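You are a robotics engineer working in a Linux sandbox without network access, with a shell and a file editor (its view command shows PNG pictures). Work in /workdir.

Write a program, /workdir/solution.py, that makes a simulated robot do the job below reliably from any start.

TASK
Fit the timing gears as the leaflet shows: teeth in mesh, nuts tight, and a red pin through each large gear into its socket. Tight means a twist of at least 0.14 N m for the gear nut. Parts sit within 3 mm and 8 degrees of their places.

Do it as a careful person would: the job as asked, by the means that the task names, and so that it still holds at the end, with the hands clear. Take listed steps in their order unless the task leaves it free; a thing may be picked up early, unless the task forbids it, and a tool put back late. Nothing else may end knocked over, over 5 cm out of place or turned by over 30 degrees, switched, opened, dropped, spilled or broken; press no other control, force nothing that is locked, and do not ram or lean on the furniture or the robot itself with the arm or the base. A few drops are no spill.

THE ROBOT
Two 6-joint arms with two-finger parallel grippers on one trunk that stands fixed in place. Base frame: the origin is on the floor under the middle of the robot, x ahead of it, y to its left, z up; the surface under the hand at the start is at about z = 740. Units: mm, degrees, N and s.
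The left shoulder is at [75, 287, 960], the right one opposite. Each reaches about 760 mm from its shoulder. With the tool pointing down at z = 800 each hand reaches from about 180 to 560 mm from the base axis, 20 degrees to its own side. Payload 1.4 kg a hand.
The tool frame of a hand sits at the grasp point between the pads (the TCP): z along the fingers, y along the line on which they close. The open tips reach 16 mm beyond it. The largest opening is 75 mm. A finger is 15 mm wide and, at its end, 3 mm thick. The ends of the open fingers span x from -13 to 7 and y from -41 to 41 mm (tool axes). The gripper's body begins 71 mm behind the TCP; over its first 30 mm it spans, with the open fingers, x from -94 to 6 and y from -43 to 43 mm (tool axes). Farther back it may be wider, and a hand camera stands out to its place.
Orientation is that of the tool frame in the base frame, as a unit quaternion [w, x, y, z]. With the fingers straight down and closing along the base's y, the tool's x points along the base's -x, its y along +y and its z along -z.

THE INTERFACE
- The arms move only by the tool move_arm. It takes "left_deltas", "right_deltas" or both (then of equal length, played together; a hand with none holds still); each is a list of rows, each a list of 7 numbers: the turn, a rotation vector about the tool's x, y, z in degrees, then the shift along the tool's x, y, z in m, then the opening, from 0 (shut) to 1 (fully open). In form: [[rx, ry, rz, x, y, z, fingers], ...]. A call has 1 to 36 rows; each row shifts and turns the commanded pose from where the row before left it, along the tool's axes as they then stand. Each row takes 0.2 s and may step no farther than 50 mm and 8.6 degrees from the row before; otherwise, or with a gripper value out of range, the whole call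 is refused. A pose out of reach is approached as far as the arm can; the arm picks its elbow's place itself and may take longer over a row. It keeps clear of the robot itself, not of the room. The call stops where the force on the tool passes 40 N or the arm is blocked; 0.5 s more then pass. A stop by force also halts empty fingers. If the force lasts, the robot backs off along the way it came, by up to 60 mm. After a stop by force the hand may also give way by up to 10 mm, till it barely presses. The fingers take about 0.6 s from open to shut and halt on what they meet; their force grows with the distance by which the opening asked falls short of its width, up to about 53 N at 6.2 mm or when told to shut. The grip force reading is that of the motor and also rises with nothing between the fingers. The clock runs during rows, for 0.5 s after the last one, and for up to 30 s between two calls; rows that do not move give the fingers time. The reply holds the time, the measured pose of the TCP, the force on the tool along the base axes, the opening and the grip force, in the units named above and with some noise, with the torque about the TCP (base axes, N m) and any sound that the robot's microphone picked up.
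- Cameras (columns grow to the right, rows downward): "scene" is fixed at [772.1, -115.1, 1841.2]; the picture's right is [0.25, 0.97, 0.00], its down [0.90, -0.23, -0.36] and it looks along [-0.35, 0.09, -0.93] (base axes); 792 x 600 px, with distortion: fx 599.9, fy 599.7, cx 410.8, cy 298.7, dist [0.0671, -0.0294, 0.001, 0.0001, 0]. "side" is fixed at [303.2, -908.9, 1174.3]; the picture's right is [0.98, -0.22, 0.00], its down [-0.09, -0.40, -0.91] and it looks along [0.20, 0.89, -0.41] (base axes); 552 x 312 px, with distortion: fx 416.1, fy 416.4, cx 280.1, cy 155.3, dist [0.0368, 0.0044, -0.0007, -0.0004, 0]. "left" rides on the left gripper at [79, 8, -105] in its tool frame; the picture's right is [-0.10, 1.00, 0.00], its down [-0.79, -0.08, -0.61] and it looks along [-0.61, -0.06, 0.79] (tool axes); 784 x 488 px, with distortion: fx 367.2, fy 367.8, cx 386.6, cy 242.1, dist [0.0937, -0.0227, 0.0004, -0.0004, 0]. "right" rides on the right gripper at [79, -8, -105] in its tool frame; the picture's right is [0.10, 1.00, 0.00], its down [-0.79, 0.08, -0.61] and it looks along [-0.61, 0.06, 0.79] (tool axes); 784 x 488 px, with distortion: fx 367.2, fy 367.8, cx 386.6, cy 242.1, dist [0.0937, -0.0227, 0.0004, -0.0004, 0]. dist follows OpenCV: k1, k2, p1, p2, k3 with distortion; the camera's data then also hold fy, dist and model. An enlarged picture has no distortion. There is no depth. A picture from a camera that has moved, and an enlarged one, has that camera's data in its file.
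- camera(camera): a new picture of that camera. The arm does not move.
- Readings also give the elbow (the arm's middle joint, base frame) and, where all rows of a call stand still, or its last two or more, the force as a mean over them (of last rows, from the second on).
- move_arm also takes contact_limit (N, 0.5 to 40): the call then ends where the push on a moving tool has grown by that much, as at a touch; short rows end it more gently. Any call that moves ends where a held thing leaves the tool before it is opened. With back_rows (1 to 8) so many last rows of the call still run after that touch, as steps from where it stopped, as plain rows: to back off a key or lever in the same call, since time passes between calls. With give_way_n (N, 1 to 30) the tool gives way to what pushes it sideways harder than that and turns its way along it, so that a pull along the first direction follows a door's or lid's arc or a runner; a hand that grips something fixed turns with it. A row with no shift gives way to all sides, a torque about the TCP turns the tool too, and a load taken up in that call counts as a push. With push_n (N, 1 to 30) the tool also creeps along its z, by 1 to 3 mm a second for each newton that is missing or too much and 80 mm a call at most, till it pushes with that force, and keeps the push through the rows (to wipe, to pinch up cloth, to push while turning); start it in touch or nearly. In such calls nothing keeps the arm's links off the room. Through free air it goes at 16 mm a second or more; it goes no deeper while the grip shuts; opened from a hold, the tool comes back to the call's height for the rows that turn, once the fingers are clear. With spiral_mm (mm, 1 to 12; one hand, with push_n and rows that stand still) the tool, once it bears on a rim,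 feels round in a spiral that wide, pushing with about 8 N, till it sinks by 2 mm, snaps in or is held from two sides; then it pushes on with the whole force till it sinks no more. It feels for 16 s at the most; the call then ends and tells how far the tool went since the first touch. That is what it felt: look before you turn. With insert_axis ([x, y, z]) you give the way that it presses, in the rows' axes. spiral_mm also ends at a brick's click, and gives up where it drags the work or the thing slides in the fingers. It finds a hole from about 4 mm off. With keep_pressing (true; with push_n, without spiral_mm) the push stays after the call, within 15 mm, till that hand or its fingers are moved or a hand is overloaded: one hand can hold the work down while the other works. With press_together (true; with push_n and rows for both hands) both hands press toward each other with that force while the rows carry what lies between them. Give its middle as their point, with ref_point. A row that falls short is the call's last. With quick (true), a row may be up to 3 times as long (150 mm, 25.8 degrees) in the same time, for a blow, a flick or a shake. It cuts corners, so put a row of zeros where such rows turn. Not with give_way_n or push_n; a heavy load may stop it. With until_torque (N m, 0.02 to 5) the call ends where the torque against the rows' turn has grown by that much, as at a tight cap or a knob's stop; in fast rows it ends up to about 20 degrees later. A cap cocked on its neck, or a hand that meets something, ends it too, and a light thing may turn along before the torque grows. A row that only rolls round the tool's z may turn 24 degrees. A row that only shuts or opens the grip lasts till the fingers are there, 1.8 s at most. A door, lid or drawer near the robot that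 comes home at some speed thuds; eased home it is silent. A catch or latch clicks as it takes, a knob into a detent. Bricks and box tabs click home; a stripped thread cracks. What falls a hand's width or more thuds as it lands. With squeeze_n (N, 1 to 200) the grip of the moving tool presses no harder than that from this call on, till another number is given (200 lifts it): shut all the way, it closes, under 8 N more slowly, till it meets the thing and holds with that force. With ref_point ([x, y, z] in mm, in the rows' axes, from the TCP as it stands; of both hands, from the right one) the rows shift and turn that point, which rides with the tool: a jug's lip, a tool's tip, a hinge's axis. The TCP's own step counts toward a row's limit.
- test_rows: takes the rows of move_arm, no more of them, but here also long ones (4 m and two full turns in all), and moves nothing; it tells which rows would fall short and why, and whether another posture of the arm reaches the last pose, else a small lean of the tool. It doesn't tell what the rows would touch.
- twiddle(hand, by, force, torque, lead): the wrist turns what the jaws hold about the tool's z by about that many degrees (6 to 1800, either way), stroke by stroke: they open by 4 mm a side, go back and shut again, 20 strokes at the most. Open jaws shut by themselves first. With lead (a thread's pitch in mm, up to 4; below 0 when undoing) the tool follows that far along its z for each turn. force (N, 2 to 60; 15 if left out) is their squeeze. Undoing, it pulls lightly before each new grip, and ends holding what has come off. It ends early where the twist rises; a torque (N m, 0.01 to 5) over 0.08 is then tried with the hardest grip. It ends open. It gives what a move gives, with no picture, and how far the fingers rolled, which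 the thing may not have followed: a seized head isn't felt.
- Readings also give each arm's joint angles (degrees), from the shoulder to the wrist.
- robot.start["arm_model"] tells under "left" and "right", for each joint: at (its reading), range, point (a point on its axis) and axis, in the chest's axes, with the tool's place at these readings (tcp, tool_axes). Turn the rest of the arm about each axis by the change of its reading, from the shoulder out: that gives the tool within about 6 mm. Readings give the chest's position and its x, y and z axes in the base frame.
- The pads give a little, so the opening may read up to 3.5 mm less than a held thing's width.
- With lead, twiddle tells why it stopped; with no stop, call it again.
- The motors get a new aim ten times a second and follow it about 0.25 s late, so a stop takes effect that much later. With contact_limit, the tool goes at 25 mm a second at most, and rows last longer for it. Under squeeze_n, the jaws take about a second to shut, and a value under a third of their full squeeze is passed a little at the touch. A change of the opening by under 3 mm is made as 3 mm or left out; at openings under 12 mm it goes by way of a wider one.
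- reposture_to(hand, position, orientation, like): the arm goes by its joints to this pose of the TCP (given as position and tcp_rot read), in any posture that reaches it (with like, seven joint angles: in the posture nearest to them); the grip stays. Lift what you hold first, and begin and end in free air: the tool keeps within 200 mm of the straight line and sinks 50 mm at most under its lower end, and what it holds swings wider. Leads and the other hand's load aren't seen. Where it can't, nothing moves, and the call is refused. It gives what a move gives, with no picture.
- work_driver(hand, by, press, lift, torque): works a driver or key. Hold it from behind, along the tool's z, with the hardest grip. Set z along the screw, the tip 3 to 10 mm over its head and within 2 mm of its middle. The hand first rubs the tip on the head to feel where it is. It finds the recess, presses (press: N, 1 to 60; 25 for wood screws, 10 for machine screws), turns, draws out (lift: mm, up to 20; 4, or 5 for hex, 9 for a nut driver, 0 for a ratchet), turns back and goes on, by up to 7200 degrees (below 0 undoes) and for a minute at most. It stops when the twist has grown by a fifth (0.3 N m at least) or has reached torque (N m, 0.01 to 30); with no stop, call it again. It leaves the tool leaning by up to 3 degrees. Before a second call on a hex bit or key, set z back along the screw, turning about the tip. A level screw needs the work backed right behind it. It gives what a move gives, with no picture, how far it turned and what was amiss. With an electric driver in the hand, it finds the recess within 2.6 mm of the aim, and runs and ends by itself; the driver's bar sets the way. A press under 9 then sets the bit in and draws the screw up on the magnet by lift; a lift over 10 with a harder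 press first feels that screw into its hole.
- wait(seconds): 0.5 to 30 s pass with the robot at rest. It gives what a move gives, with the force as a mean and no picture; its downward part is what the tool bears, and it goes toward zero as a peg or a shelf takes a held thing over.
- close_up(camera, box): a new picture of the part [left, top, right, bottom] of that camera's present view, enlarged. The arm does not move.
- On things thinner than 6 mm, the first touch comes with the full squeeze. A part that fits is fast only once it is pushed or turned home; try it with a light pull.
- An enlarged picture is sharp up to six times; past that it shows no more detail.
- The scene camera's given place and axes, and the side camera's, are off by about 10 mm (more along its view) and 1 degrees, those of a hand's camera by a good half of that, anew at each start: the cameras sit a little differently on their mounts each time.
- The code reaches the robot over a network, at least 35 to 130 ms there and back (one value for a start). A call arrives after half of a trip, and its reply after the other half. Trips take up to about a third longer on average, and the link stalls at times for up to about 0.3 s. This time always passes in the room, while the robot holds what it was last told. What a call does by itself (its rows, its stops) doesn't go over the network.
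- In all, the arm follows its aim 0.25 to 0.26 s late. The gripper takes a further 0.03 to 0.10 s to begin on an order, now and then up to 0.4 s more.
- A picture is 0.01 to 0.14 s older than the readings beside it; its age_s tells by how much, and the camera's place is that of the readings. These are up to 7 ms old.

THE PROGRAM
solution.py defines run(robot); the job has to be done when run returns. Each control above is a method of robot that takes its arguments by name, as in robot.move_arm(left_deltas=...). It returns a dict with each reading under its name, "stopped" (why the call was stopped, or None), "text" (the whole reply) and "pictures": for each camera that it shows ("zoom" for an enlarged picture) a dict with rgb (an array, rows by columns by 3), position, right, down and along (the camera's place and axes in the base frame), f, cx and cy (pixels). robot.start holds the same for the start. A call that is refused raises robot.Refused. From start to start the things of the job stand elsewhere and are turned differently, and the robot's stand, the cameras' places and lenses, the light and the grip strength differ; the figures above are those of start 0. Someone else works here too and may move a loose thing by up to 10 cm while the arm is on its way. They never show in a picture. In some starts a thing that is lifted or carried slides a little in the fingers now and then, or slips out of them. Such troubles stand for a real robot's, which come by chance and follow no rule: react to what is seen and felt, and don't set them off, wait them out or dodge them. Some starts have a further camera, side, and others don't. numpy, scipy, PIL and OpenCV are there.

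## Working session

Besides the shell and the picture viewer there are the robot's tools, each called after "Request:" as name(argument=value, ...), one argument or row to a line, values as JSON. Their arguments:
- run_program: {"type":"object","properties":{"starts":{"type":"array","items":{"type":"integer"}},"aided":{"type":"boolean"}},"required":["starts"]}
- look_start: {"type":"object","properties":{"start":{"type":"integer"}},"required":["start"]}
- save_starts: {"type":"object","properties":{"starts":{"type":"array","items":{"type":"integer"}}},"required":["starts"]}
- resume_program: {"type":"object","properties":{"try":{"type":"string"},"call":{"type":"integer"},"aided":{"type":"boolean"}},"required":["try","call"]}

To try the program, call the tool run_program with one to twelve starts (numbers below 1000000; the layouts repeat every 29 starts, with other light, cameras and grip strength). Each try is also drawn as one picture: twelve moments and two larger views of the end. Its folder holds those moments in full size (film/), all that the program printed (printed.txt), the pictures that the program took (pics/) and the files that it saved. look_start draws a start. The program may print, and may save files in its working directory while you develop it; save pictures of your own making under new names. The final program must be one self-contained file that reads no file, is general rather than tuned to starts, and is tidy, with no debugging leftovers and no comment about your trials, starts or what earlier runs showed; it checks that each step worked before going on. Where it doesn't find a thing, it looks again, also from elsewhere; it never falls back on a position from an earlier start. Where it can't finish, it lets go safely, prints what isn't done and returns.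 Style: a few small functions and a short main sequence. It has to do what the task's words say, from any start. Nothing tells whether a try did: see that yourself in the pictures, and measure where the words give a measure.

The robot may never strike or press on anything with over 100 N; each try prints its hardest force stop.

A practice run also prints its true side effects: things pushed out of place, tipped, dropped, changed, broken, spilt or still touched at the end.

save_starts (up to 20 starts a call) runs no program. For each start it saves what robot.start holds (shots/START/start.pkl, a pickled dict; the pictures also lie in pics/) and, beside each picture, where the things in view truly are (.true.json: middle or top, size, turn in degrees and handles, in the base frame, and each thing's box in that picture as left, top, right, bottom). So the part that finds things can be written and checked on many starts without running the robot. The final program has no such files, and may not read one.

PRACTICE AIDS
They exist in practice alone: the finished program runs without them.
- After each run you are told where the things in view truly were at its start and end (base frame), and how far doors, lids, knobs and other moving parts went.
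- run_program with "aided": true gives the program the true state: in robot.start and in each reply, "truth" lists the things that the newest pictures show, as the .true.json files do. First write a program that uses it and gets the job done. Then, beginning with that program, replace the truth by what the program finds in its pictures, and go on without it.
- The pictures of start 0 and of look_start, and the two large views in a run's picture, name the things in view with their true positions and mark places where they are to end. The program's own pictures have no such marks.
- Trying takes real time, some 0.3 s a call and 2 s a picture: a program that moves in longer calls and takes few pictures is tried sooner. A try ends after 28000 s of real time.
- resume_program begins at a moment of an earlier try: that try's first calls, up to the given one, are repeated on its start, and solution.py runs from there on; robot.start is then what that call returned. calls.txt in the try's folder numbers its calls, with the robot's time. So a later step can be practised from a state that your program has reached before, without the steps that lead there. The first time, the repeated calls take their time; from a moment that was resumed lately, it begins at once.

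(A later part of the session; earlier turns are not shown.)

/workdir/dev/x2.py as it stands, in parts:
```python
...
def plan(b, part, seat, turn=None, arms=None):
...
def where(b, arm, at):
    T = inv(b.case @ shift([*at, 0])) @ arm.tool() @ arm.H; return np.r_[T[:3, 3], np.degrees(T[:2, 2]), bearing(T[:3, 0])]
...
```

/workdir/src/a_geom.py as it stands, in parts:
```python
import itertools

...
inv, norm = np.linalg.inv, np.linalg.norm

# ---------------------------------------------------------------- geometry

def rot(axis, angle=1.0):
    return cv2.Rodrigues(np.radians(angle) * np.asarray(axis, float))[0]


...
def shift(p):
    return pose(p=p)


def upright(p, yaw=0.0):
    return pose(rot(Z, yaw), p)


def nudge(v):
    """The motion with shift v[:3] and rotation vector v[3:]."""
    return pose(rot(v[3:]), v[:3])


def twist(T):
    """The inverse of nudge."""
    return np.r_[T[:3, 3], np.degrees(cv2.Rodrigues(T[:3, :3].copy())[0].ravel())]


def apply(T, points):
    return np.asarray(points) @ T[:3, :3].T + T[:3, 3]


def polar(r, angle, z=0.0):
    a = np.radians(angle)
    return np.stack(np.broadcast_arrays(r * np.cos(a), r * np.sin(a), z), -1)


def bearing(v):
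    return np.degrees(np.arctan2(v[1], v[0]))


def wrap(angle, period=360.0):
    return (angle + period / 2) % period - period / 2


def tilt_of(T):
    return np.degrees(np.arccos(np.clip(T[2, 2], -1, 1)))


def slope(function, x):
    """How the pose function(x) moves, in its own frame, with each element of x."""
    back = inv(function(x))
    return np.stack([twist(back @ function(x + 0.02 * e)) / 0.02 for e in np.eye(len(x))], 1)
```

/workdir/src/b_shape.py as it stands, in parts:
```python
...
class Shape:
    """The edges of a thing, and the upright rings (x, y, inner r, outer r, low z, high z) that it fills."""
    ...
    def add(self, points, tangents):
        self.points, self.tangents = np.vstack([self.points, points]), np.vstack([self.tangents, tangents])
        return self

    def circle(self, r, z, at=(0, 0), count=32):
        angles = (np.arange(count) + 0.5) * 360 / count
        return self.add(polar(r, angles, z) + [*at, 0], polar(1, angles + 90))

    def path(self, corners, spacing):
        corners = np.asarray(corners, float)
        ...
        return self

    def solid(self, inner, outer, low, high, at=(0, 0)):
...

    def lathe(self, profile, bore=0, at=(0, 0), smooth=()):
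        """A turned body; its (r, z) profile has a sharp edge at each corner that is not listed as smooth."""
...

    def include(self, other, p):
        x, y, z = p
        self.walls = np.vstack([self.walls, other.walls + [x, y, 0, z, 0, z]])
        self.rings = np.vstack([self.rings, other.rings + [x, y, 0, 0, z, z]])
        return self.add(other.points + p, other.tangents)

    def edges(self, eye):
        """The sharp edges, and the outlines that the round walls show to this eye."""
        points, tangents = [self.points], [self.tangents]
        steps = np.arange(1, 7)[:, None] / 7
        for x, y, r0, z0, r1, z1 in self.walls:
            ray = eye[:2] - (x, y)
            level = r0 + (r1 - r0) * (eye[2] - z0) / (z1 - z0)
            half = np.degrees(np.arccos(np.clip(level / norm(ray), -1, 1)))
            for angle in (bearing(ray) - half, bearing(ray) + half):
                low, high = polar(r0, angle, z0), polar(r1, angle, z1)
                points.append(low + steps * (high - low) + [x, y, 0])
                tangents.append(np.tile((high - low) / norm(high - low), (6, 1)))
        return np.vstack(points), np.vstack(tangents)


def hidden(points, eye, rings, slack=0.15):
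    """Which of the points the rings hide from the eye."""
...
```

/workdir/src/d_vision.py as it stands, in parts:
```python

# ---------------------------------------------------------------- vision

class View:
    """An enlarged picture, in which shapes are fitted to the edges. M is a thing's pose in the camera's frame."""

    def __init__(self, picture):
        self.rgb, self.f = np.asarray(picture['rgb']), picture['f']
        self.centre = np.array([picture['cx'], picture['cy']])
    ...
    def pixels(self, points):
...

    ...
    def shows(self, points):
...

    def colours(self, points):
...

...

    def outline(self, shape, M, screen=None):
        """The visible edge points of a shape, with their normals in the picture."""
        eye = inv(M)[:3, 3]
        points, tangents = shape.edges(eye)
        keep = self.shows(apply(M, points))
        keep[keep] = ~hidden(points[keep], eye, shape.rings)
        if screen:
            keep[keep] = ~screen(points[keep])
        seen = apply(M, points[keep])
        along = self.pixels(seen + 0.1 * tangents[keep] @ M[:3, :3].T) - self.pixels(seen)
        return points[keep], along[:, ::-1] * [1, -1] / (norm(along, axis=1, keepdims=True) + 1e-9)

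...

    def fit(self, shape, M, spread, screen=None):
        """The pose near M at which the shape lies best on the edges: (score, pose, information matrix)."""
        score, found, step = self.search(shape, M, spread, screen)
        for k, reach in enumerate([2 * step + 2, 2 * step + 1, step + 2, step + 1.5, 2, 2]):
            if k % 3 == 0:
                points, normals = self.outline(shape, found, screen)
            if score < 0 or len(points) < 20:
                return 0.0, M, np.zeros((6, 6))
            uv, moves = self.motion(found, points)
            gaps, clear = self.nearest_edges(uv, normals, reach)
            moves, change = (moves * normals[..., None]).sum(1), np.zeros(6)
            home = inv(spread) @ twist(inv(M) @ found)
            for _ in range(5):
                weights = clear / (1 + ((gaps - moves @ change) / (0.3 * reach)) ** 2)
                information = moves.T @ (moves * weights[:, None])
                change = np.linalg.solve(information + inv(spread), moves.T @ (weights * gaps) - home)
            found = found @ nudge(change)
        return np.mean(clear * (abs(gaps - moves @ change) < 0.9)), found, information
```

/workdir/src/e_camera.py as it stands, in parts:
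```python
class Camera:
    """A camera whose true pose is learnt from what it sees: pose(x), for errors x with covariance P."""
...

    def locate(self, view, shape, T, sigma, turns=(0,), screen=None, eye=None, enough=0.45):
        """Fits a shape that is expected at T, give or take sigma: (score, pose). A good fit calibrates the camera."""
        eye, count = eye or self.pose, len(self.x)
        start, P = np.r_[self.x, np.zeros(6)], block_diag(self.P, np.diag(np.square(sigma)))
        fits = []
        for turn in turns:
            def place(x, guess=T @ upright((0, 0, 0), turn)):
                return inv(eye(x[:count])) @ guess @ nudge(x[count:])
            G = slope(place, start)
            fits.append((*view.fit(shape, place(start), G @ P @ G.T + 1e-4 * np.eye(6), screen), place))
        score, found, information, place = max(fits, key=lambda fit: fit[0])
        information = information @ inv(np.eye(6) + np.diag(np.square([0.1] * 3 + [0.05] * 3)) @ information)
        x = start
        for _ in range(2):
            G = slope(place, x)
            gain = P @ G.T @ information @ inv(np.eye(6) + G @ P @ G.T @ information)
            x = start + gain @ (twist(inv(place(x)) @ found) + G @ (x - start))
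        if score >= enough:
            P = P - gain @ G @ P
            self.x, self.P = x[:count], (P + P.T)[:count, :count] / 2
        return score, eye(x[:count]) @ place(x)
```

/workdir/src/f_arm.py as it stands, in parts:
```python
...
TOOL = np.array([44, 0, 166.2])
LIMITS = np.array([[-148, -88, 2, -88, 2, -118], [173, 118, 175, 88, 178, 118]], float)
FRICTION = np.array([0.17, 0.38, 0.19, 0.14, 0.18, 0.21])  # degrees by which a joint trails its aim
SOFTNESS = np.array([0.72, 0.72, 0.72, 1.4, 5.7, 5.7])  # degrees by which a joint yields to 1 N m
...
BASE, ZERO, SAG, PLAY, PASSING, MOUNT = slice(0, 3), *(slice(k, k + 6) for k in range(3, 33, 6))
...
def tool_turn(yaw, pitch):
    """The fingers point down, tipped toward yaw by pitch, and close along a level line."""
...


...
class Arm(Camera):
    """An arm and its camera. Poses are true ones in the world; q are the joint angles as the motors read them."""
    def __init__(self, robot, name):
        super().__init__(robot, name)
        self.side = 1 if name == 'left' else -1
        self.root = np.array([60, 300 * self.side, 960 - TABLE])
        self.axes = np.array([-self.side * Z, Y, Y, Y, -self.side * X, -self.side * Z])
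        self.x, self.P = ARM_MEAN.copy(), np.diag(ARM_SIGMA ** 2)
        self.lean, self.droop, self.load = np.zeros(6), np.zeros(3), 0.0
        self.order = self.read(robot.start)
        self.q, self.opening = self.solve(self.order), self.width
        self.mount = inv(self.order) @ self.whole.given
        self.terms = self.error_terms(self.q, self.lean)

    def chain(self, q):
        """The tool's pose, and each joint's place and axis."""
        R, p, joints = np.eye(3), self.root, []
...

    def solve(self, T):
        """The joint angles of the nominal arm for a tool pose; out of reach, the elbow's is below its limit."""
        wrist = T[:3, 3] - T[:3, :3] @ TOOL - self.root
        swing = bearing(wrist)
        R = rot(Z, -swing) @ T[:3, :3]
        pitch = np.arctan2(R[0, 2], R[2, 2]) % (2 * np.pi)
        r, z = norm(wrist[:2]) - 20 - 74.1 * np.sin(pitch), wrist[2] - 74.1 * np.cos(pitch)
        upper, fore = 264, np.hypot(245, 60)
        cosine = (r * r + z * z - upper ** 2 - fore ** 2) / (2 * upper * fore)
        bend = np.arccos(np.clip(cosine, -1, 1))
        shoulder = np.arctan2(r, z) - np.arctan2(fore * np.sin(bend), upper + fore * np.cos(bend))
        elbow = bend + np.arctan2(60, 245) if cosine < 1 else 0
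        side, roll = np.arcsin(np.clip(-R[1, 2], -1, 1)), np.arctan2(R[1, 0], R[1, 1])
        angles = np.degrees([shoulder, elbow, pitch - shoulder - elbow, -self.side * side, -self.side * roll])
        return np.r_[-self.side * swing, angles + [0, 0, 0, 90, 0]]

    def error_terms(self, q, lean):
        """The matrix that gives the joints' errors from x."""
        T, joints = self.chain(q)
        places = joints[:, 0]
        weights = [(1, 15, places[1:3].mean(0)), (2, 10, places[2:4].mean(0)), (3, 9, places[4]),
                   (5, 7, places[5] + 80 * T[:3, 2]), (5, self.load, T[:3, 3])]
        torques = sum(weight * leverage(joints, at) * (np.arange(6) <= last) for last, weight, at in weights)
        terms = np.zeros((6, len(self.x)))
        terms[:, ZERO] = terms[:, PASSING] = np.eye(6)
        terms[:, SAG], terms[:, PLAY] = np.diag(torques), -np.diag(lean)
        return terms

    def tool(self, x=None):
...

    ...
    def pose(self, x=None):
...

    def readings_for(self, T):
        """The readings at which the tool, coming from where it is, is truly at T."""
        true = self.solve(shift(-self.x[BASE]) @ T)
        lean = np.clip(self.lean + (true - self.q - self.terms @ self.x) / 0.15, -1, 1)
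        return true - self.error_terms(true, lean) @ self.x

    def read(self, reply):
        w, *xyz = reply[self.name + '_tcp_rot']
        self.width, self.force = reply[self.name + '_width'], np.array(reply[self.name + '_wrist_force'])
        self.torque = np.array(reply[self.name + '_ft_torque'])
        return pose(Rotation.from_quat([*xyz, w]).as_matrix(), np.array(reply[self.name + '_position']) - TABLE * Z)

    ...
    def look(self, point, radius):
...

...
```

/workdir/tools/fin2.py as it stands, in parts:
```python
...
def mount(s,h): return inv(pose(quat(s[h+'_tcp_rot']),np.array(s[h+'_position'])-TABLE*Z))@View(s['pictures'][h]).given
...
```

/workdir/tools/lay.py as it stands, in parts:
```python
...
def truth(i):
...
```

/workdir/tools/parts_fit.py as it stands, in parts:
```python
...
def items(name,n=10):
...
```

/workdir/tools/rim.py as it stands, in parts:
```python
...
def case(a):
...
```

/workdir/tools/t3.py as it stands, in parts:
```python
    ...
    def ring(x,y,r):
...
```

```bash
cd /workdir && mkdir -p old && cp -r src old/src_v0 && python3 - <<'E'
import re
def sub(f,a,b,n=1):
    s=open(f).read(); assert a in s,(f,a); open(f,'w').write(s.replace(a,b,n))
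# geometry
sub('src/a_geom.py','''def tilt_of(T):
    return np.degrees(np.arccos(np.clip(T[2, 2], -1, 1)))
''','''def yaw_of(T):
    return bearing(T[:3, 1]) - 90


def tilt_of(T):
    return np.degrees(np.arccos(np.clip(T[..., 2, 2], -1, 1)))


def about(point, R):
    return pose(R, point - R @ point)
''')
sub('src/a_geom.py','''

# ---------------------------------------------------------------- geometry
''','''

class Trouble(Exception):
    """A step has not worked."""


# ---------------------------------------------------------------- geometry
''')
s=open('src/b_shape.py').read()
s=s[:s.index('    def include(')]+s[s.index('    def edges('):]
open('src/b_shape.py','w').write(s)
E
cat > src/c_parts.py <<'E'


# ---------------------------------------------------------------- the case, the parts and the hand

# Places on the case are given from the idler's stud.
STUDS = {'cam': (26.1, 71.9), 'idler': (0, 0), 'pump': (26.1, -71.9), 'crank': (-55.6, 0)}
SOCKETS = {'cam': (36.95, 96.55), 'pump': (34.1, -97.6)}
LUGS = [(-97, -6.9), (-25.7, 105.3), (27, 134.8), (66, 120.5), (87.1, -84.9), (47.7, -131), (-12, -120.9)]
FLOOR, SOCKET_TOP, BOSS, SHOULDER, NUT_SEAT, THREAD_START, STUD_TIP = 8.1, 16.2, 17.6, 42.1, 46.2, 55.5, 62.0
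FACE, HUB_TOP, PIN_CIRCLE, NUT_TOP, RACK_TOP, THREAD_PITCH = 11.0, 24.0, 27.0, 12.65, 12.0, 1.5


def case_shape():
    shape = Shape()
    for at in STUDS.values():
        shape.lathe([(15.9, FLOOR), (14.4, BOSS), (8.9, BOSS), (8.9, 40.2), (7.5, SHOULDER), (4.9, SHOULDER),
                     (4.9, 61), (3.95, STUD_TIP)], at=at, smooth=(5, 6))
    for at in SOCKETS.values():
        shape.lathe([(7.8, FLOOR), (7.8, SOCKET_TOP)], 4.1, at).circle(4.1, SOCKET_TOP, at)
    for at in LUGS:
        shape.circle(7, 17, at, 16).circle(3.1, 16.2, at, 12).solid(4, 7, 0, 17, at)
    half = np.vstack([polar(59.2, np.arange(10, 131, 20), 16.6) + [*STUDS['cam'], 0],
                      polar(38, np.array([150, 170]), 16.6) + [*STUDS['crank'], 0]])
    return shape.path(np.vstack([half, half[::-1] * [1, -1, 1], half[:1]]), 3.5)


def gear_shape(teeth, hub, bore):
    """A tooth lies on the x axis."""
    shape = Shape().lathe([(hub, FACE), (hub, 23.15), (hub - 0.82, HUB_TOP)], bore)
    shape.circle(bore + 1.2, HUB_TOP).circle(bore, 22.7)
    radii = np.array([-3.95, 0, 3, 3, 0, -3.95]) + 1.5 * teeth
    tooth = np.degrees(np.array([-2.35, -2.06, -0.68, 0.68, 2.06, 2.35]) / radii)
    corners = polar(np.tile(radii, teeth), (np.arange(teeth)[:, None] * 360 / teeth + tooth).ravel(), FACE)
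    return shape.path(np.vstack([corners, corners[:1]]), 2.5).solid(bore, radii[0], 0, FACE)


def nut_shape():
    """A flat faces along the y axis."""
    shape = Shape().circle(10.25, 1.1).circle(5.18, NUT_TOP).solid(5, 8.5, 0, NUT_TOP)
    corners = polar(9.815, np.arange(7) * 60, NUT_TOP)
    for corner in corners[:6]:
        shape.path([corner - 10 * Z, corner], 2.5)
    return shape.path(corners, 1.5)


class Kind:
    """A kind of part, standing on its frame's origin."""

    def __init__(self, name, count, shape, bulk, face, width, pinch, weight, period=0.0):
        self.name, self.count, self.shape, self.weight = name, count, shape, weight
        self.bulk = bulk  # the cylinders (radius, top) that hold it
        self.radius, self.height = np.max(bulk, 0)
        self.face = face  # the height of the edges that tell it from above
        self.width, self.pinch = width, pinch  # its width, and the fingertips' height, in a grip
        self.period = period  # the least turn after which its outline is the same; 0 if it is round


def gear_kind(name, count, teeth, hub, bore):
    bulk = [(1.5 * teeth + 3, FACE), (hub, HUB_TOP)]
    return Kind(name, count, gear_shape(teeth, hub, bore), bulk, FACE, 2 * hub, 13.5, teeth ** 2 / 175, 360 / teeth)


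CASE = case_shape()
LARGE = gear_kind('large gear', 2, 28, 14.95, 9.15)
LARGE.shape.circle(7.42, FACE, (PIN_CIRCLE, 0)).circle(4.3, FACE, (PIN_CIRCLE, 0))
IDLER = gear_kind('idler gear', 1, 23, 16.93, 12.15)
CRANK = gear_kind('crank gear', 1, 14, 14.95, 9.15)
BUSH = Kind('bush', 1, Shape().lathe([(11.93, 0.6), (11.93, 23.15), (11.15, 24)], 9.2).circle(9.97, 24),
            [(12, 24)], 24, 24, 10, 0.4)
WASHER = Kind('washer', 4, Shape().lathe([(13.97, 0), (13.97, 3.9)], 5.6).circle(6.36, 3.9),
              [(14, 4)], 3.9, 28, -2, 0.15)
NUT = Kind('nut', 4, nut_shape(), [(10, 13)], NUT_TOP, 17, 4, 0.2, 60)
PIN = Kind('pin', 2, Shape().lathe([(3.9, 0), (3.9, 25), (7, 25), (7, 50), (5.55, 52)], smooth=(1,)),
           [(7, 52)], 52, 14, 38, 0.2)
KINDS = LARGE, IDLER, CRANK, PIN, BUSH, WASHER, NUT
GEARS = {'cam': LARGE, 'idler': IDLER, 'pump': LARGE, 'crank': CRANK}

# A finger's cross-sections: z, rear x and thickness. Its front lies at FINGER_FRONT.
FINGER = [(16, -6.3, 3), (-11, -30, 7.6), (-26, -48, 13.6), (-42, -75, 21), (-60, -94, 29)]
FINGER_FRONT = 5.1


def finger_outline(opening):
    shape = Shape()
    for side in (1, -1):
        pad = [(-27, 0.3, -8), (-7.3, 0, 15)], [(-5.3, 0, 16), (4.1, 0, 16)]
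        back = [(FINGER_FRONT, thickness, z) for z, _, thickness in FINGER[:3]]
        for line in (*pad, back, [(FINGER_FRONT, 0.3, 16), (FINGER_FRONT, 2.2, 16)]):
            shape.path((np.array(line) + [0, opening / 2, 0]) * [1, side, 1], 1.0)
    return shape


def finger_blocks(opening):
    """The corners of the convex blocks that the two fingers are made of."""
    rims = np.array([[(FINGER_FRONT, 0, z), (FINGER_FRONT, thickness, z), (rear, 3, z), (rear, 0, z)]
                     for z, rear, thickness in FINGER]) + [0, opening / 2, 0]
    return [np.vstack(pair) * [1, side, 1] for side in (1, -1) for pair in zip(rims, rims[1:])]


class Part:
    """A part at its pose T. Its shade is its brightness beside the table's."""

    def __init__(self, kind, T):
        self.kind, self.T, self.shade = kind, T, 1.0

    def middle(self):
        return apply(self.T, self.kind.height / 2 * Z)

    def hulls(self):
        """Points on the rims of the cylinders that hold the part, in its own frame."""
        return [np.vstack([polar(radius, np.arange(0, 360, 20), z) for z in (0, top)]) for radius, top in self.kind.bulk]

    def rings(self):
        """Upright cylinders that hold the part."""
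        rings = []
        for hull in self.hulls():
            points = apply(self.T, hull)
            middle = points.mean(0)[:2]
            rings.append([*middle, -1, norm(points[:, :2] - middle, axis=1).max(), min(points[:, 2]), max(points[:, 2])])
        return rings
E
python3 - <<'E'
def sub(f,a,b,n=1):
    s=open(f).read(); assert a in s,(f,a); open(f,'w').write(s.replace(a,b,n))
f='/workdir/src/e_camera.py'
s=open(f).read()
s=s[:s.index('    def locate(')]+'''    def locate(self, view, shape, guesses, sigma, rings=(), held=False):
        """Fits a shape that is expected at one of the guesses, give or take sigma, among the rings: (score, pose).

        The poses lie in the world, or in the tool's frame if the thing is held. A good fit calibrates the camera.
        """
        eye, count = self.eye if held else self.pose, len(self.x)
        start, P = np.r_[self.x, np.zeros(6)], block_diag(self.P, np.diag(np.square(sigma)))
        fits, here = [], self.pose()
        for guess in guesses:
            def place(x, guess=guess, middle=shift(apply(guess, shape.points.mean(0)))):
                return inv(eye(x[:count])) @ middle @ nudge(x[count:]) @ inv(middle) @ guess

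            def screen(points, T=here @ place(start)):
                return hidden(apply(T, points), here[:3, 3], np.reshape(rings, (-1, 6)))
            G = slope(place, start)
            fits.append((*view.fit(shape, place(start), G @ P @ G.T + 1e-4 * np.eye(6), screen), place))
        score, found, information, place = max(fits, key=lambda fit: fit[0])
        information = information @ inv(np.eye(6) + np.diag(np.square([0.1] * 3 + [0.05] * 3)) @ information)
        x = start
        for _ in range(2):
            G = slope(place, x)
            gain = P @ G.T @ information @ inv(np.eye(6) + G @ P @ G.T @ information)
            x = start + gain @ (twist(inv(place(x)) @ found) + G @ (x - start))
        if score >= GOOD_FIT:
            P = P - gain @ G @ P
            self.x, self.P = x[:count], (P + P.T)[:count, :count] / 2
        return score, eye(x[:count]) @ place(x)
'''
open(f,'w').write(s)
f='/workdir/src/d_vision.py'
sub(f,'''# ---------------------------------------------------------------- vision

''','''# ---------------------------------------------------------------- vision

GOOD_FIT = 0.45  # the share of a shape's edges that a picture has to show
FIXED = [0.1] * 3 + [0.03] * 3  # how far a thing may be from a pose that is known


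''')
sub(f,'def outline(self, shape, M, screen=None):','def outline(self, shape, M, screen):')
sub(f,'''        keep[keep] = ~hidden(points[keep], eye, shape.rings)
        if screen:
            keep[keep] = ~screen(points[keep])
''','''        keep[keep] = ~hidden(points[keep], eye, shape.rings) & ~screen(points[keep])
''')
sub(f,'def fit(self, shape, M, spread, screen=None):','def fit(self, shape, M, spread, screen):')
f='/workdir/src/f_arm.py'
s=open(f).read()
a,b=s.index('    def solve('),s.index('    def error_terms(')
s=s[:a]+'''    def solve(self, T):
        """The joint angles of the nominal arm for tool poses; out of reach, the elbow is straight."""
        wrist = T[..., :3, 3] - T[..., :3, :3] @ TOOL - self.root
        swing = np.arctan2(wrist[..., 1], wrist[..., 0])
        cos, sin = np.cos(swing)[..., None], np.sin(swing)[..., None]
        out, across = cos * T[..., 0, :3] + sin * T[..., 1, :3], cos * T[..., 1, :3] - sin * T[..., 0, :3]
        pitch = np.arctan2(out[..., 2], T[..., 2, 2]) % (2 * np.pi)
        r, z = norm(wrist[..., :2], axis=-1) - 20 - 74.1 * np.sin(pitch), wrist[..., 2] - 74.1 * np.cos(pitch)
        upper, fore = 264, np.hypot(245, 60)
        bend = np.arccos(np.clip((r * r + z * z - upper ** 2 - fore ** 2) / (2 * upper * fore), -1, 1))
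        shoulder = np.arctan2(r, z) - np.arctan2(fore * np.sin(bend), upper + fore * np.cos(bend))
        elbow = bend + np.arctan2(60, 245)
        side, roll = np.arcsin(np.clip(-across[..., 2], -1, 1)), np.arctan2(across[..., 0], across[..., 1])
        angles = [-self.side * swing, shoulder, elbow, pitch - shoulder - elbow, -self.side * side, -self.side * roll]
        return np.degrees(np.stack(angles, -1)) + [0, 0, 0, 0, 90, 0]

'''+s[b:]
s=s.replace("LIMITS = np.array([[-148, -88, 2, -88, 2, -118], [173, 118, 175, 88, 178, 118]], float)\n","LIMITS = np.array([[-148, -88, 21, -88, 2, -118], [173, 118, 175, 88, 178, 118]], float)\n")
s=s.replace('''        self.terms = self.error_terms(self.q, self.lean)

    def chain''','''        self.terms = self.error_terms(self.q, self.lean)
        self.part, self.hold = None, np.eye(4)  # what the hand holds, and its pose in the tool's frame

    def chain''')
s=s.replace('''    def readings_for(self, T):''','''    def held(self):
        return self.tool() @ self.hold

    def lowest(self, T):
        """The height of what hangs lowest with the tool at T."""
        tips = [(0, y, 16) for y in (-self.opening / 2, self.opening / 2)]
        load = [apply(self.hold, hull) for hull in self.part.hulls()] if self.part else []
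        return apply(T, np.vstack([tips, *load]))[:, 2].min()

    def readings_for(self, T):''')
s=s.replace('''        self.torque = np.array(reply[self.name + '_ft_torque'])
''','').replace("self.width, self.force = reply[self.name + '_width'], np.array(reply[self.name + '_wrist_force'])","self.width = reply[self.name + '_width']")
open(f,'w').write(s)
E
rm src/g_plan.py
cat > src/g_survey.py <<'E'


# ---------------------------------------------------------------- the bench and what lies on it

CELL, LEVEL = 0.8, 14.0  # the top view's mm per pixel, and the height of its plane


class TopView(View):
    """The table as seen from straight above, put together from enlarged pictures of one camera."""

    def __init__(self, camera, spots, radius):
        views = [camera.look(spot, radius) for spot in spots]
        self.camera, self.eye, self.cache = camera, camera.pose(), {}
        self.corner = np.min(spots, 0) + [-radius, -radius, LEVEL]
        cells = np.indices(((np.ptp(spots, axis=0)[:2] + 2 * radius) / CELL).astype(int)).transpose(1, 2, 0)
        points = apply(inv(self.eye), self.corner + CELL * cells @ np.eye(2, 3)).astype(np.float32)
        self.rgb, best = np.zeros(points.shape, np.uint8), np.ones(points.shape[:2])
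        for view in views:
            uv = view.pixels(points).astype(np.float32)
            outward = abs(2 * uv / view.size - 1).max(-1) + cv2.remap(view.covered, uv, None, cv2.INTER_NEAREST)
            better = outward < best
            self.rgb[better], best[better] = cv2.remap(view.rgb, uv, None, cv2.INTER_LINEAR)[better], outward[better]
        self.seen = best < 1
        self.sort_colours()

    def sort_colours(self):
        """Tells the green of the table, blue and red apart, whatever the camera's colour cast."""
        smooth = cv2.blur(self.rgb, (3, 3)) + np.float32(6)
        tint = np.log(smooth[..., 1:2] / smooth[..., ::2])
        samples = tint[self.seen][::50]
        tint -= samples[np.argsort(samples.sum(1))[len(samples) * 6 // 10:len(samples) * 8 // 10 + 1]].mean(0)
        self.table, self.blue = (self.seen & (norm(tint - at, axis=2) < r) for at, r in ((0, 0.16), ((0, -0.28), 0.12)))
        self.red = self.seen & (tint[..., 0] < -0.6) & (tint[..., 1] < 0.2)

    def point(self, cells, z):
        """The points at height z that these cells show."""
        eye = self.camera.pose()
        rays = apply(eye @ inv(self.eye), self.corner + CELL * np.asarray(cells) @ np.eye(2, 3)) - eye[:3, 3]
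        return eye[:3, 3] + rays * (z - eye[2, 3]) / rays[..., 2:]

    def around(self, image, cell, radius):
        """The image's values on a circle."""
        cells = cell + polar(radius / CELL, np.arange(0, 360, 10))[:, :2]
        return image[tuple(np.clip(cells, 0, np.array(image.shape[:2]) - 1).round().astype(int).T)]

    def matches(self, shape, level, turns, shrink=1):
        """Where the shape's edges of this level lie along the picture's, best first: (cell, turn)."""
        keep, grain, scores = abs(shape.points[:, 2] - level) < 1, self.grain(shrink), []
        half = int(norm(shape.points[keep, :2], axis=1).max() / CELL / shrink) + 2
        for turn in turns:
            points, (dx, dy, _) = shape.points[keep] @ rot(Z, -turn), (shape.tangents[keep] @ rot(Z, -turn)).T
            kernel = np.zeros((2 * half + 1, 2 * half + 1, 2), np.float32)
            cells = np.round(points[:, :2] / CELL / shrink).astype(int) + half
            np.add.at(kernel, tuple(cells.T), np.c_[dx * dx - dy * dy, -2 * dx * dy] / len(cells))
            scores.append(sum(cv2.filter2D(grain[..., k], -1, kernel[..., k]) for k in (0, 1)))
        best, turn = np.max(scores, 0), np.argmax(scores, 0)
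        peaks = np.argwhere((best == cv2.dilate(best, np.ones((half, half)))) & (best > 0.45 * best.max()))
        peaks = sorted(map(tuple, peaks), key=lambda peak: -best[peak])
        return [((np.array(peak) + 0.5) * shrink - 0.5, turns[turn[peak]]) for peak in peaks]

    def blobs(self, mask, least, most):
        """The patches of a mask whose area lies within bounds: (cell, direction of the long axis)."""
        _, labels, stats, _ = cv2.connectedComponentsWithStats(mask.astype(np.uint8))
        for label in np.flatnonzero((least < stats[:, -1] * CELL ** 2) & (stats[:, -1] * CELL ** 2 < most)):
            cells = np.argwhere(labels == label)
            yield cells.mean(0), bearing(np.linalg.eigh(np.cov(cells.T))[1][:, 1])

    def sightings(self, kind):
        """For each cell that may show such a part, the poses that it may have."""
        if kind is PIN:
            for cell, direction in self.blobs(self.red, 70, 900):
                lying = [upright(self.point(cell, 7), direction + turn) @ pose(rot(Y, 90), -38 * X) for turn in (0, 180)]
                yield cell, [shift(self.point(cell, 42) - 42 * Z), *lying]
            return
        for cell, turn in self.matches(kind.shape, kind.face, np.arange(5) * kind.period / 5 if kind.period else [0]):
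            base = RACK_TOP if kind is WASHER and self.around(self.blue, cell, 20).mean() > 0.1 else 0
            if self.around(self.blue, cell, 0.7 * kind.radius).mean() < 0.5:
                yield cell, [upright(self.point(cell, base + kind.face) - kind.face * Z, turn)]

    def ground(self, known):
        """What stands on the table besides the known rings, as rings, and its free places (x, y, room)."""
        step, disc = 15, cv2.getStructuringElement(cv2.MORPH_ELLIPSE, (7, 7))
        table, blue, seen = (cv2.blur(mask.astype(np.float32), (9, 9))[::step, ::step] > 0.5
                             for mask in (self.table, self.blue, self.seen))
        _, labels, stats, _ = cv2.connectedComponentsWithStats(table.astype(np.uint8))
        table = labels == 1 + stats[1:, -1].argmax()
        points = self.point(step * np.indices(table.shape).transpose(1, 2, 0), 5)[..., :2]
        other = np.maximum.accumulate(table) & ~table & (gap(points, known) > 10)
        tall = cv2.morphologyEx((other | ~seen).astype(np.uint8), cv2.MORPH_OPEN, disc) * seen
        tops = np.where(tall, 2.7 * step * CELL * np.cumsum(tall, 0), 16 * (blue & other))
        room = cv2.distanceTransform(np.pad(table, 1).astype(np.uint8), cv2.DIST_L2, 5)[1:-1, 1:-1] * step * CELL
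        clutter = [(*at, -1, 7, 0, top) for at, top in zip(points[tops > 0], tops[tops > 0])]
        return clutter, np.dstack([points, room])[::4, ::4].reshape(-1, 3)


def gap(points, rings):
    """How far each point is from the nearest ring, seen from above."""
    rings = np.reshape(rings, (-1, 6))
    return (norm(points[..., None, :2] - rings[:, :2], axis=-1) - rings[:, 3]).min(-1)


class Bench:
    """What is known of the work: the case's pose, the loose parts, the fitted ones, and what else is in the way."""

    def __init__(self, robot):
        self.scene, self.arms = Camera(robot, 'scene'), [Arm(robot, 'left'), Arm(robot, 'right')]
        self.case, self.loose, self.fitted, self.clutter, self.places = None, [], {}, [], np.zeros((0, 3))

    def parts(self):
        return [*self.loose, *self.fitted.values()]

    def missing(self, kind):
        return kind.count - sum(part.kind is kind for part in self.parts())

    def on_case(self, rings):
        return [(*apply(self.case, [x, y, 0])[:2], *rest) for x, y, *rest in rings]

    def rings(self, but=None):
        """The case's studs and the parts, but for one and for what is in a hand."""
        others = [part for part in self.parts() if part not in (but, *(arm.part for arm in self.arms))]
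        return self.on_case(CASE.rings) + [ring for part in others for ring in part.rings()]

    def tray(self):
        """Rings that hold the case's floor and rim."""
        return self.on_case([(*at, -1, 62 if name in SOCKETS else 42, 0, 17) for name, at in STUDS.items()]
                            + [(x, y, -1, 42, 0, 17) for x, y in ((45, 0), (-20, 45), (-20, -45))])

    def seats(self, at, z, yaws=range(0, 360, 10)):
        return np.array([self.case @ upright((*at, z), yaw) for yaw in yaws])


def turned_to_hole(view, eye, T):
    """A large gear's pose, turned by whole teeth so that its x axis runs through the red ring round its hole."""
    poses, redness = [T @ upright((0, 0, 0), turn) for turn in np.arange(0, 359, LARGE.period)], []
    for turned in poses:
        red, green, _ = view.colours(apply(inv(eye) @ turned, polar(5.9, np.arange(0, 360, 15), FACE) + PIN_CIRCLE * X)).T
        redness.append(np.sum(red + 6 > 1.5 * (green + 6)))
    return poses[np.argmax(redness)] if max(redness) > 6 else T


def inspect(bench, camera, part, sigma, guesses=None):
    """Looks at a part that lies within sigma (across, up, tilt) of its pose, or of a guess, and notes its pose."""
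    kind, (across, up, tilt), guesses = part.kind, sigma, guesses or [part.T]
    view = camera.look(part.middle(), max(kind.radius, kind.height / 2) + 10 + 3 * across)
    turns = np.array([0, 1, -1]) * kind.period / 3 if kind.period else [0]
    guesses = [guess @ upright((0, 0, 0), turn) for guess in guesses for turn in turns]
    spin = 5 if max(map(tilt_of, guesses)) > 60 else kind.period / 12 + 0.01
    score, T = camera.locate(view, kind.shape, guesses, [across, across, up, tilt, tilt, spin], bench.rings(part))
    if score < GOOD_FIT:
        raise Trouble(f'the {kind.name} is not where it should be')
    if kind.period:
        turn = yaw_of(inv(part.T) @ T)
        T = T @ upright((0, 0, 0), wrap(turn, kind.period) - turn)
    part.T = turned_to_hole(view, camera.pose(), T) if kind is LARGE else T
    return score


def inspect_loose(bench, camera, part, across, guesses=None):
    """The same for a part that rests somewhere; a washer may have tipped off its post."""
    if part.kind is not WASHER:
        on_table = gap(part.middle(), bench.tray()) > 0
        return inspect(bench, camera, part, (across, 0.2, 0.1) if on_table else (across, 3, 3), guesses)
    flat = upright(part.middle() - 2 * Z, yaw_of(part.T))
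    tipped = [about(part.middle(), rot(polar(1, way), 30)) @ flat for way in range(0, 360, 90)]
    return inspect(bench, camera, part, (across, across, across), [part.T, flat, *tipped] if across > 3 else None)


def find_case(bench, top):
    for cell, turn in top.matches(CASE, 16.6, np.arange(-180, 180, 4), 3)[:3]:
        guess = upright(top.point(cell, 16.6) - 16.6 * Z, turn)
        view = top.camera.look(guess[:3, 3], 160)
        score, T = top.camera.locate(view, CASE, [guess], [20, 20, 0.1, 0.03, 0.03, 2])
        if score >= GOOD_FIT:
            bench.case = upright(T[:3, 3] * [1, 1, 0], yaw_of(T))
            top.camera.locate(view, CASE, [bench.case], FIXED)
            return


def find_parts(bench, top):
    """Takes a closer look at whatever on the table resembles a missing part."""
    for kind in KINDS:
        looks = bench.missing(kind) + 4
        for cell, guesses in top.sightings(kind) if bench.missing(kind) else ():
            part = Part(kind, guesses[0])
            beside = top.around(top.table, cell, kind.radius + 14)
            if beside.mean() < 0.25 or gap(top.point(cell, LEVEL), bench.rings() + bench.tray()) < 3:
                continue
            with suppress(Trouble):
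                if inspect_loose(bench, top.camera, part, 4, guesses) > 0.55:
                    inner, outer = (top.around(top.rgb, cell, radius) for radius in (0.75 * kind.radius, kind.radius + 14))
                    part.shade = np.median(inner) / np.median(outer[beside])
                    bench.loose.append(part)
            looks -= 1
            if not looks or not bench.missing(kind):
                break


def survey(bench):
    """With the arms out of the way, finds all that the scene camera shows."""
    for part in list(bench.loose):
        try:
            inspect_loose(bench, bench.scene, part, 2)
        except Trouble:
            bench.loose.remove(part)
    top = TopView(bench.scene, [(x, y, 0) for x in (340, 640) for y in (-480, -160, 160, 480)], 200)
    if bench.case is None:
        find_case(bench, top)
    if bench.case is not None:
        find_parts(bench, top)
        bench.clutter, bench.places = top.ground(bench.rings() + bench.tray())
E
sed -i 's/^import itertools$/import itertools\nfrom contextlib import suppress/' src/a_geom.py
cat > src/h_plan.py <<'E'


# ---------------------------------------------------------------- planning

CARRY = 78.0  # the height at which what hangs lowest clears the studs and the standing pins
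PITCHES = [-40, -25, -12, 0, 8, 16, 24, 30, 35, 40, 44, 48, 51, 54, 56, 58]
OPEN_TO_TAKE, OPEN_TO_LEAVE = 14, 7


def grasp_pose(pinch, yaw, pitch):
    """The tool's pose with its fingertips at height pinch on the z axis; nearly level, it keeps its camera up."""
    R, lean = tool_turn(yaw, pitch), np.sin(np.radians(pitch))
    pinch += (FINGER_FRONT - 3 * lean) * abs(lean) + max(pitch - 52, 0) / 2
    return pose(R, pinch * Z - R @ [3 * lean, 0, 16])


def grasps_for(kind, T):
    """The tool poses, in its frame, that grip a part which lies at T, and what speaks against each."""
    if tilt_of(T) > 60:
        middle = apply(T, (kind.pinch + 2) * Z)
        frame, pinch, yaws = inv(T) @ upright(middle, bearing(T[:3, 2])), -4.5, (0, 180)
    else:
        frame, pinch, yaws = np.eye(4), max(kind.pinch, 0.5 - T[2, 3]), range(0, 360, 10)
    choices = list(itertools.product(yaws, PITCHES))
    grasps = frame @ np.array([grasp_pose(pinch, yaw, pitch) for yaw, pitch in choices])
    askew = np.array([wrap(yaw, 60) if kind is NUT else 0 for yaw, _ in choices])
    return grasps, (askew / 5) ** 2 + (np.degrees((T @ grasps)[:, 2, 1]) / 5) ** 2


def strain(arm, T):
    """How awkward tool poses are for the arm; infinite where its joints can't take them."""
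    q = arm.solve(shift(-arm.x[BASE]) @ T) - arm.x[ZERO]
    spare = np.minimum(q - LIMITS[0], LIMITS[1] - q).min(-1)
    cost = (q[..., 5] / 60) ** 2 + ((q[..., 4] - 90) / 40) ** 2 + ((180 - tilt_of(T)) / 24) ** 2
    return np.where(spare < 3, np.inf, cost + 30 / np.maximum(spare, 3))


def effort(arm, places, grasps):
    """The strain of coming straight down to a part at each of the places, with each of the grasps."""
    raised = places.copy()
    raised[..., 2, 3] = CARRY + 3
    return np.maximum(*(strain(arm, T[..., None, :, :] @ grasps) for T in (places, raised)))


def hand_points(arm, opening):
    """Points on the fingers, and points on the gripper's body and its camera, in the tool's frame."""
    fingers = [np.linspace(block[:4], block[4:], 5).reshape(-1, 3) for block in finger_blocks(opening)]
    fingers += [(rim[::4] + rim[3::4]) / 2 for rim in fingers]
    body = list(itertools.product(np.linspace(-94, 6, 6), np.linspace(-43, 43, 5), [-71]))
    camera = apply(arm.mount, list(itertools.product((-12, 0, 12), (-12, 0, 12), (-23, -11, 1))))
    return np.vstack(fingers), np.vstack([body, camera])


def obstacles(bench, part=None):
    """The rings that a hand has to keep clear of; it may reach down beside a washer's post."""
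    on_rack = part is not None and part.kind is WASHER
    return np.array(bench.rings(part) + bench.tray() + [ring for ring in bench.clutter if ring[5] > 16 or not on_rack])


def crowding(T, hand, rings):
    """How near the hand at T comes to the rings, the table and the robot's trunk; infinite where it is too near."""
    fingers, body = (apply(T, points) for points in hand)
    points, room = np.vstack([fingers, body]), min(10, body[:, 2].min(), body[:, 0].min() - 95)
    near = (rings[:, 5] > points[:, 2].min() - 10) & (norm(rings[:, :2] - T[:2, 3], axis=1) < rings[:, 3] + 170)
    x, y, _, radius, _, top = rings[near].T
    room = np.maximum(np.hypot(points[:, :1] - x, points[:, 1:2] - y) - radius, points[:, 2:] - top).min(initial=room)
    return np.inf if room < 1.5 or fingers[:, 2].min() < 0 else 20 / room - 2


def best_goal(bench, arm, part, grasps, goals, costs=0):
    """The best (cost, grasp, goal) to put a part down with, given what each goal and grasp cost beforehand."""
    hand, rings = hand_points(arm, part.kind.width + OPEN_TO_LEAVE), obstacles(bench, part)
    costs, best = costs + effort(arm, goals, grasps), (np.inf, None, None)
    for index in np.argsort(costs, None)[:2000]:
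        goal, grasp = divmod(index, len(grasps))
        if costs[goal, grasp] >= best[0]:
            break
        cost = costs[goal, grasp] + crowding(goals[goal] @ grasps[grasp], hand, rings)
        if cost < best[0]:
            best = cost, grasps[grasp], goals[goal]
    return best


def best_move(bench, part, goals, later=0):
    """The best (cost, grasp, goal, arm) to take a part to a goal with, given what each goal costs later on."""
    moves, rings = [], obstacles(bench, part)
    grasps, faults = grasps_for(part.kind, part.T)
    for arm in bench.arms:
        costs, hand = faults + effort(arm, part.T, grasps), hand_points(arm, part.kind.width + OPEN_TO_TAKE)
        for k in np.flatnonzero(costs < np.inf):
            costs[k] += crowding(part.T @ grasps[k], hand, rings)
        usable = costs < np.inf
        moves.append((*best_goal(bench, arm, part, grasps[usable], goals, costs[usable] + later), arm))
    return min(moves, key=lambda move: move[0])


def resting_poses(bench, part, stance):
    """Poses in which the part could rest on a free place of the table, turned every way."""
    reach = max(part.kind.radius, part.kind.height / 2)
    free = (bench.places[:, 2] > reach + 20) & (gap(bench.places, bench.rings(part)) > reach + 30)
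    places = bench.places[free & (norm(bench.places[:, :2] - (400, 0), np.inf, 1) < 400)]
    poses = [upright((x, y, 0), yaw) @ stance for x, y, _ in places for yaw in range(0, 360, 45)]
    return np.reshape(poses, (-1, 4, 4))


def stances(part):
    """How the part could be put down: upright, or on its side if it lies so."""
    kind = part.kind
    return [np.eye(4)] + [pose(rot(Y, 90), (-kind.height / 2, 0, kind.radius))] * int(tilt_of(part.T) > 60)


def plan_move(bench, part, goals):
    """How to take a part to a goal, or first to a place from where that is easier: (arm, grasp, goal, direct)."""
    moves = [(*best_move(bench, part, goals), True)]
    for stance in stances(part) if moves[0][0] > 14 else ():
        stops, (grasps, faults) = resting_poses(bench, part, stance), grasps_for(part.kind, stance)
        later = [effort(arm, stops, grasps) + faults + effort(arm, goals, grasps).min(0) for arm in bench.arms]
        moves.append((*best_move(bench, part, stops, np.min(later, (0, 2))[:, None] + 3), False))
    cost, grasp, goal, arm, direct = min(moves, key=lambda move: move[0])
    if cost == np.inf:
        raise Trouble(f'no hand can take the {part.kind.name} to its place')
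    return arm, grasp, goal, direct


def plan_strokes(bench, nut):
    """How to turn a nut down its stud: (arm, pitch, first yaw, last yaw)."""
    ends = np.array([shift((*nut.T[:2, 3], z)) for z in (THREAD_START, NUT_SEAT)])
    rings, plans = obstacles(bench, nut), []
    for arm, pitch in itertools.product(bench.arms, range(0, 50, 5)):
        yaws, hand = bearing(nut.T[:3, 3] - arm.root) + np.arange(-120, 121, 10), hand_points(arm, 31)
        grasps = np.array([grasp_pose(NUT.pinch, yaw, pitch) for yaw in yaws])
        costs = effort(arm, ends, grasps).max(0)
        for k in np.flatnonzero(costs < np.inf):
            costs[k] += crowding(ends[1] @ grasps[k], hand, rings)
        for steps, last in itertools.product((6, 12, 18), range(len(yaws))):
            if last + steps < len(yaws):
                plans.append((costs[last:last + steps + 1].max() + 60 / steps, arm, pitch, yaws[last + steps], yaws[last]))
    cost, *plan = min(plans, key=lambda plan: plan[0])
    if cost == np.inf:
        raise Trouble('no hand can turn the nut')
    return plan


def vantage(bench, arm, point, turn, pitch, height):
    """A tool pose, with the fingertips at this height, from which the arm's camera sees a point; or None."""
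    hand, rings = hand_points(arm, 75), obstacles(bench) if bench.case is not None else np.zeros((0, 6))
    for pitch in range(pitch, 50, 5):
        R = tool_turn(bearing(point - arm.root) + turn, pitch)
        eye, ray = R @ arm.mount[:3, 3], R @ arm.mount[:3, :3] @ [0, -0.27, 1]
        T = pose(R, point + ray * (height - 16 * R[2, 2] + eye[2] - point[2]) / ray[2] - eye)
        if strain(arm, T) < 8 and crowding(T, hand, rings) < 0.1:
            return T
    return None
E
cat > tools/plan_test.py <<'E'
from lib import *
NAMES={'cam':LARGE,'pump':LARGE,'idler':IDLER,'crank':CRANK,'bush':BUSH,'washer':WASHER,'nut':NUT,'pin':PIN}
class R: pass
def bench_of(i):
    r=R(); r.start=pickle.load(open(f'/workdir/shots/{i}/start.pkl','rb')); b=Bench(r); T=truth(i)
    for t in T:
        n=t['name'].split(); n=n[0] if n[1]=='gear' else n[1]; c=np.array(t['centre'])-[0,0,740]
        if n=='case': b.case=shift([c[0]+4.9,c[1]-1.9,0]); continue
        P=upright([*c[:2],t['foot_top_z'][0]-740],t['yaw']+30*(n=='nut'))
        if n=='washer': P=shift([*c[:2],12]) if t['tilt']<10 else about(c,rot(X,-31))@shift(c-2*Z)
        if n=='pin' and t['tilt']>60: P=upright(c,t['yaw'])@pose(rot(Y,90),-26*X)
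        p=Part(NAMES[n],P); p.shade=n=='cam'; b.loose.append(p)
    if b.case is None:
        w=[p.T for p in b.loose if p.kind is WASHER]; b.case=shift([w[0][0,3]+15,max(t[1,3] for t in w)+216,0])
    P=np.array([(x,y) for x in range(int(b.case[0,3])-190,int(b.case[0,3])+150,48) for y in range(-600,600,48)],float)
    b.places=np.c_[P,np.minimum(gap(P,b.rings()+b.tray()),P[:,0]-b.case[0,3]+235)]
    return b
def go(b,kind,key,goals):
    p=max((p for p in b.loose if p.kind is kind),key=lambda p:p.shade); out=''
    for k in range(4):
        try: arm,g,goal,direct=plan_move(b,p,goals)
        except Trouble: out+='FAIL'; goal=goals[0]; break
        out+='%s%d'%(arm.name[0],round(180-tilt_of(p.T@g)))+('' if direct else '>')
        p.T=goal
        if direct: break
    p.T=goal; b.loose.remove(p); b.fitted[key]=p; return out,p
if __name__=='__main__':
  for i in map(int,sys.argv[1:]):
    b=bench_of(i); t=time.time(); o=[go(b,BUSH,'b',b.seats((0,0),BOSS))[0]]
    for s,y in (('cam',[66.3]),('idler',np.arange(23)*360/23),('pump',[-72.7]),('crank',np.arange(14)*360/14)): o.append(go(b,GEARS[s],s,b.seats(STUDS[s],BOSS,y))[0])
    o.append('|')
    for s in STUDS: x,p=go(b,WASHER,'w'+s,b.seats(STUDS[s],47.5)); p.T[2,3]=42.1; o.append(x)
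    o.append('|')
    for s in STUDS:
        x,p=go(b,NUT,'n'+s,b.seats(STUDS[s],55.5)); a,pi,f,l=plan_strokes(b,p); p.T[2,3]=46.2; o.append(x+'(%s%d/%d)'%(a.name[0],pi,round(f-l)))
    o.append('|')
    for s in SOCKETS: o.append(go(b,PIN,'p'+s,b.seats(SOCKETS[s],8.1))[0])
    v=[vantage(b,a,b.case[:3,3]+20*Z,*k) for a in b.arms for k in ((35,15,150),(-35,15,130),(0,30,100),(0,5,100))]
    print(i,' '.join(o),[None if T is None else round(180-tilt_of(T)) for T in v],round(time.time()-t),flush=True)
E
cd tools; (OMP_NUM_THREADS=1 python3 plan_test.py $(seq 0 14) > /tmp/p1.txt 2>&1 & sleep 1; OMP_NUM_THREADS=1 python3 plan_test.py $(seq 15 28) > /tmp/p2.txt 2>&1; wait; cat /tmp/p1.txt /tmp/p2.txt)
```

```text
0 l16 l16 l16 r24 l8 | l35 r24 r16 r16 | l24(l5/180) r24(l5/180) r44(r20/120) r16(l0/180) | r44 l30 [15, 15, 30, 5, 15, 15, 30, 15] 1
1 l24 l40 l24 r58>r30 l16 | r35 r24 r24 r16 | r35(l30/120) r44(l35/120) r24(r30/120) r16(l15/120) | r8>l35 r30 [15, 15, 30, 15, 15, 15, 30, 15] 2
2 l35 r25 l35 r54>r16 l40 | r24 r16 r16 r16 | r40(r40/120) r16(r15/120) r16(r15/120) r8(r0/180) | r44 r16 [25, 25, 30, 25, 15, 15, 30, 10] 2
3 r8 l16 l24 r16 l16 | r8 r8 r8 r8 | r8(r5/180) r8(r0/180) r8(r0/180) r8(r0/180) | r16 r44 [15, 15, 30, 15, 15, 15, 30, 5] 1
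4 l30 l30 l35 r35 l40 | r44 r30 r30 r24 | FAIL(l35/60) l30(l35/60) r30(r35/60) r54(l30/120) | r8>l44 r40 [20, 25, 30, 25, 25, 25, 30, 25] 3
5 l16 l16 l16 r0 r8 | r16 r8 r15 r8 | l16(l5/180) r8(r0/180) r8(r0/180) r35(r0/180) | r24 r16 [15, 15, 30, 10, 15, 15, 30, 5] 1
6 l8 l16 l8 r0 l8 | l30 r16 r8 r8 | r30(l0/180) r40(l0/180) r8(r5/180) r8(l0/180) | l24 r16 [15, 15, 30, 5, 15, 15, 30, 10] 1
7 l44 l30 l30 r40 l16 | l51 r35 r35 r30 | r51(l40/120) r35(l45/120) r35(r40/60) r30(l20/120) | l30 r51 [20, 20, 30, 20, 25, 30, 30, 25] 1
8 l30 l24 r16 r24 l24 | r16 r8 r8 r8 | r16(r20/120) r8(r0/180) r8(r0/180) r51(r0/180) | r24 r8 [20, 20, 30, 20, 15, 15, 30, 5] 2
9 l16 l8 l44 r30 l8 | l35 r24 r16 r16 | l16(l5/180) r24(l5/180) r16(r20/120) r16(l0/180) | r44 r24 [15, 15, 30, 5, 15, 15, 30, 15] 1
10 l16 l16 l30 r56 l16 | l35 r35 r30 r30 | r51(l15/120) r35(l15/120) l24(l40/120) r40(l0/180) | r16>l16 r40 [15, 15, 30, 10, 25, 25, 30, 25] 2
11 l8 l8 l30 r16 l24 | l24 r24 r16 r16 | l8(l0/180) l16(l0/180) l8(l5/180) r16(l0/180) | r44 r35 [15, 15, 30, 5, 15, 15, 30, 15] 1
12 r16 l16 l16 r16 l8 | r16 r8 r8 r8 | r16(l5/180) r8(r0/180) r8(r0/180) r24(r0/180) | r24 r0 [15, 15, 30, 10, 15, 15, 30, 5] 1
13 l8 l8 l16 r35 l8 | l30 r16 r8 r8 | l8(l0/180) l8(l0/180) r24(r5/180) l8(l0/180) | r35 r0 [15, 15, 30, 5, 15, 15, 30, 10] 1
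14 l30 r16 l30 r24 l24 | r16 r8 r8 r8 | r16(r20/120) r16(r0/180) r8(r0/180) r8(r0/180) | r30 r8 [20, 20, 30, 20, 15, 15, 30, 5] 1
15 l16 l16 l24 r40 l16 | r30 r16 r16 r8 | r30(l15/120) r16(l15/120) r16(r15/120) r8(l5/180) | r40 r16 [15, 15, 30, 10, 15, 15, 30, 10] 1
16 l24 l24 l24 r8 l16 | r24 r16 r8 r8 | r44(l20/120) r8(r5/180) r30(r5/180) r8(r0/180) | r30 r0 [15, 15, 30, 15, 15, 15, 30, 5] 1
17 l35 l24 l48 r40 l16 | r35 r24 r24 r16 | l24(l30/120) r24(l35/120) r24(r30/120) r54(l15/120) | r44 r30 [15, 15, 30, 15, 15, 15, 30, 15] 2
18 l40 l16 l8 r54>l16 l8 | l39 r30 r24 r24 | l8(l0/180) r30(l0/180) r24(l20/120) l16(l0/180) | l40 r30 [15, 15, 30, 5, 20, 20, 30, 20] 1
19 l30 l35 l30 r51>r16 r16 | r30 r16 r16 r16 | r30(l40/120) r16(r25/120) r16(r20/120) r16(r5/180) | r35 r35 [20, 20, 30, 20, 15, 15, 30, 10] 1
20 r40 l30 l30 r24 r8 | r16 r8 r15 r8 | r16(r20/120) r30(r0/180) r8(r0/180) r30(r0/180) | r24 r8 [20, 20, 30, 20, 15, 15, 30, 5] 1
21 l24 l24 l24 r24 l24 | r35 r24 r24 r16 | l35(l30/120) r24(l35/120) r24(r30/120) r16(l15/120) | l48 r30 [15, 15, 30, 15, 15, 15, 30, 15] 1
22 l16 l0 l16 r16 l8 | r30 r16 r16 r8 | r30(l15/120) l16(l15/120) r54(r15/120) r8(l5/180) | r35 r35 [15, 15, 30, 10, 15, 15, 30, 10] 2
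23 l30 l35 l44 r24 l24 | r30 r16 r16 r16 | r35(l40/120) r16(r25/120) r16(r20/120) r8(r5/180) | l40 r30>l0>l0>l0> [20, 20, 30, 20, 15, 15, 30, 10] 3
24 l40 l40>l35 l40 r40 r16 | r40 r30 r24 r16 | l35(l40/60) r30(r45/120) r48(r40/120) r16(r20/120) | r8>l48 r40 [25, 30, 30, 25, 20, 20, 30, 20] 2
25 l8 l8 l8 r16 l8 | l24 r24 r16 r16 | r35(l0/180) r24(l0/180) r16(l5/180) l8(l0/180) | l35 r16 [15, 15, 30, 5, 15, 15, 30, 15] 1
26 l8 l0 l8 r0 l8 | l24 r8 r8 r8 | r24(l0/180) r24(l0/180) r8(r0/180) r8(l0/180) | r30 l24 [15, 15, 30, 5, 15, 15, 30, 5] 1
27 l35 l16 l24 r24 l16 | r24 r16 r8 r8 | r24(l20/120) r16(r5/180) r8(r5/180) r8(r0/180) | r30 r35 [15, 15, 30, 15, 15, 15, 30, 5] 1
28 l51 l24 l24 r35 l8 | l44 r30 r24 r24 | r44(l20/120) r30(l25/120) r48(r40/120) r24(l5/180) | r30>l24 r35 [15, 15, 30, 10, 20, 20, 30, 20] 2
```

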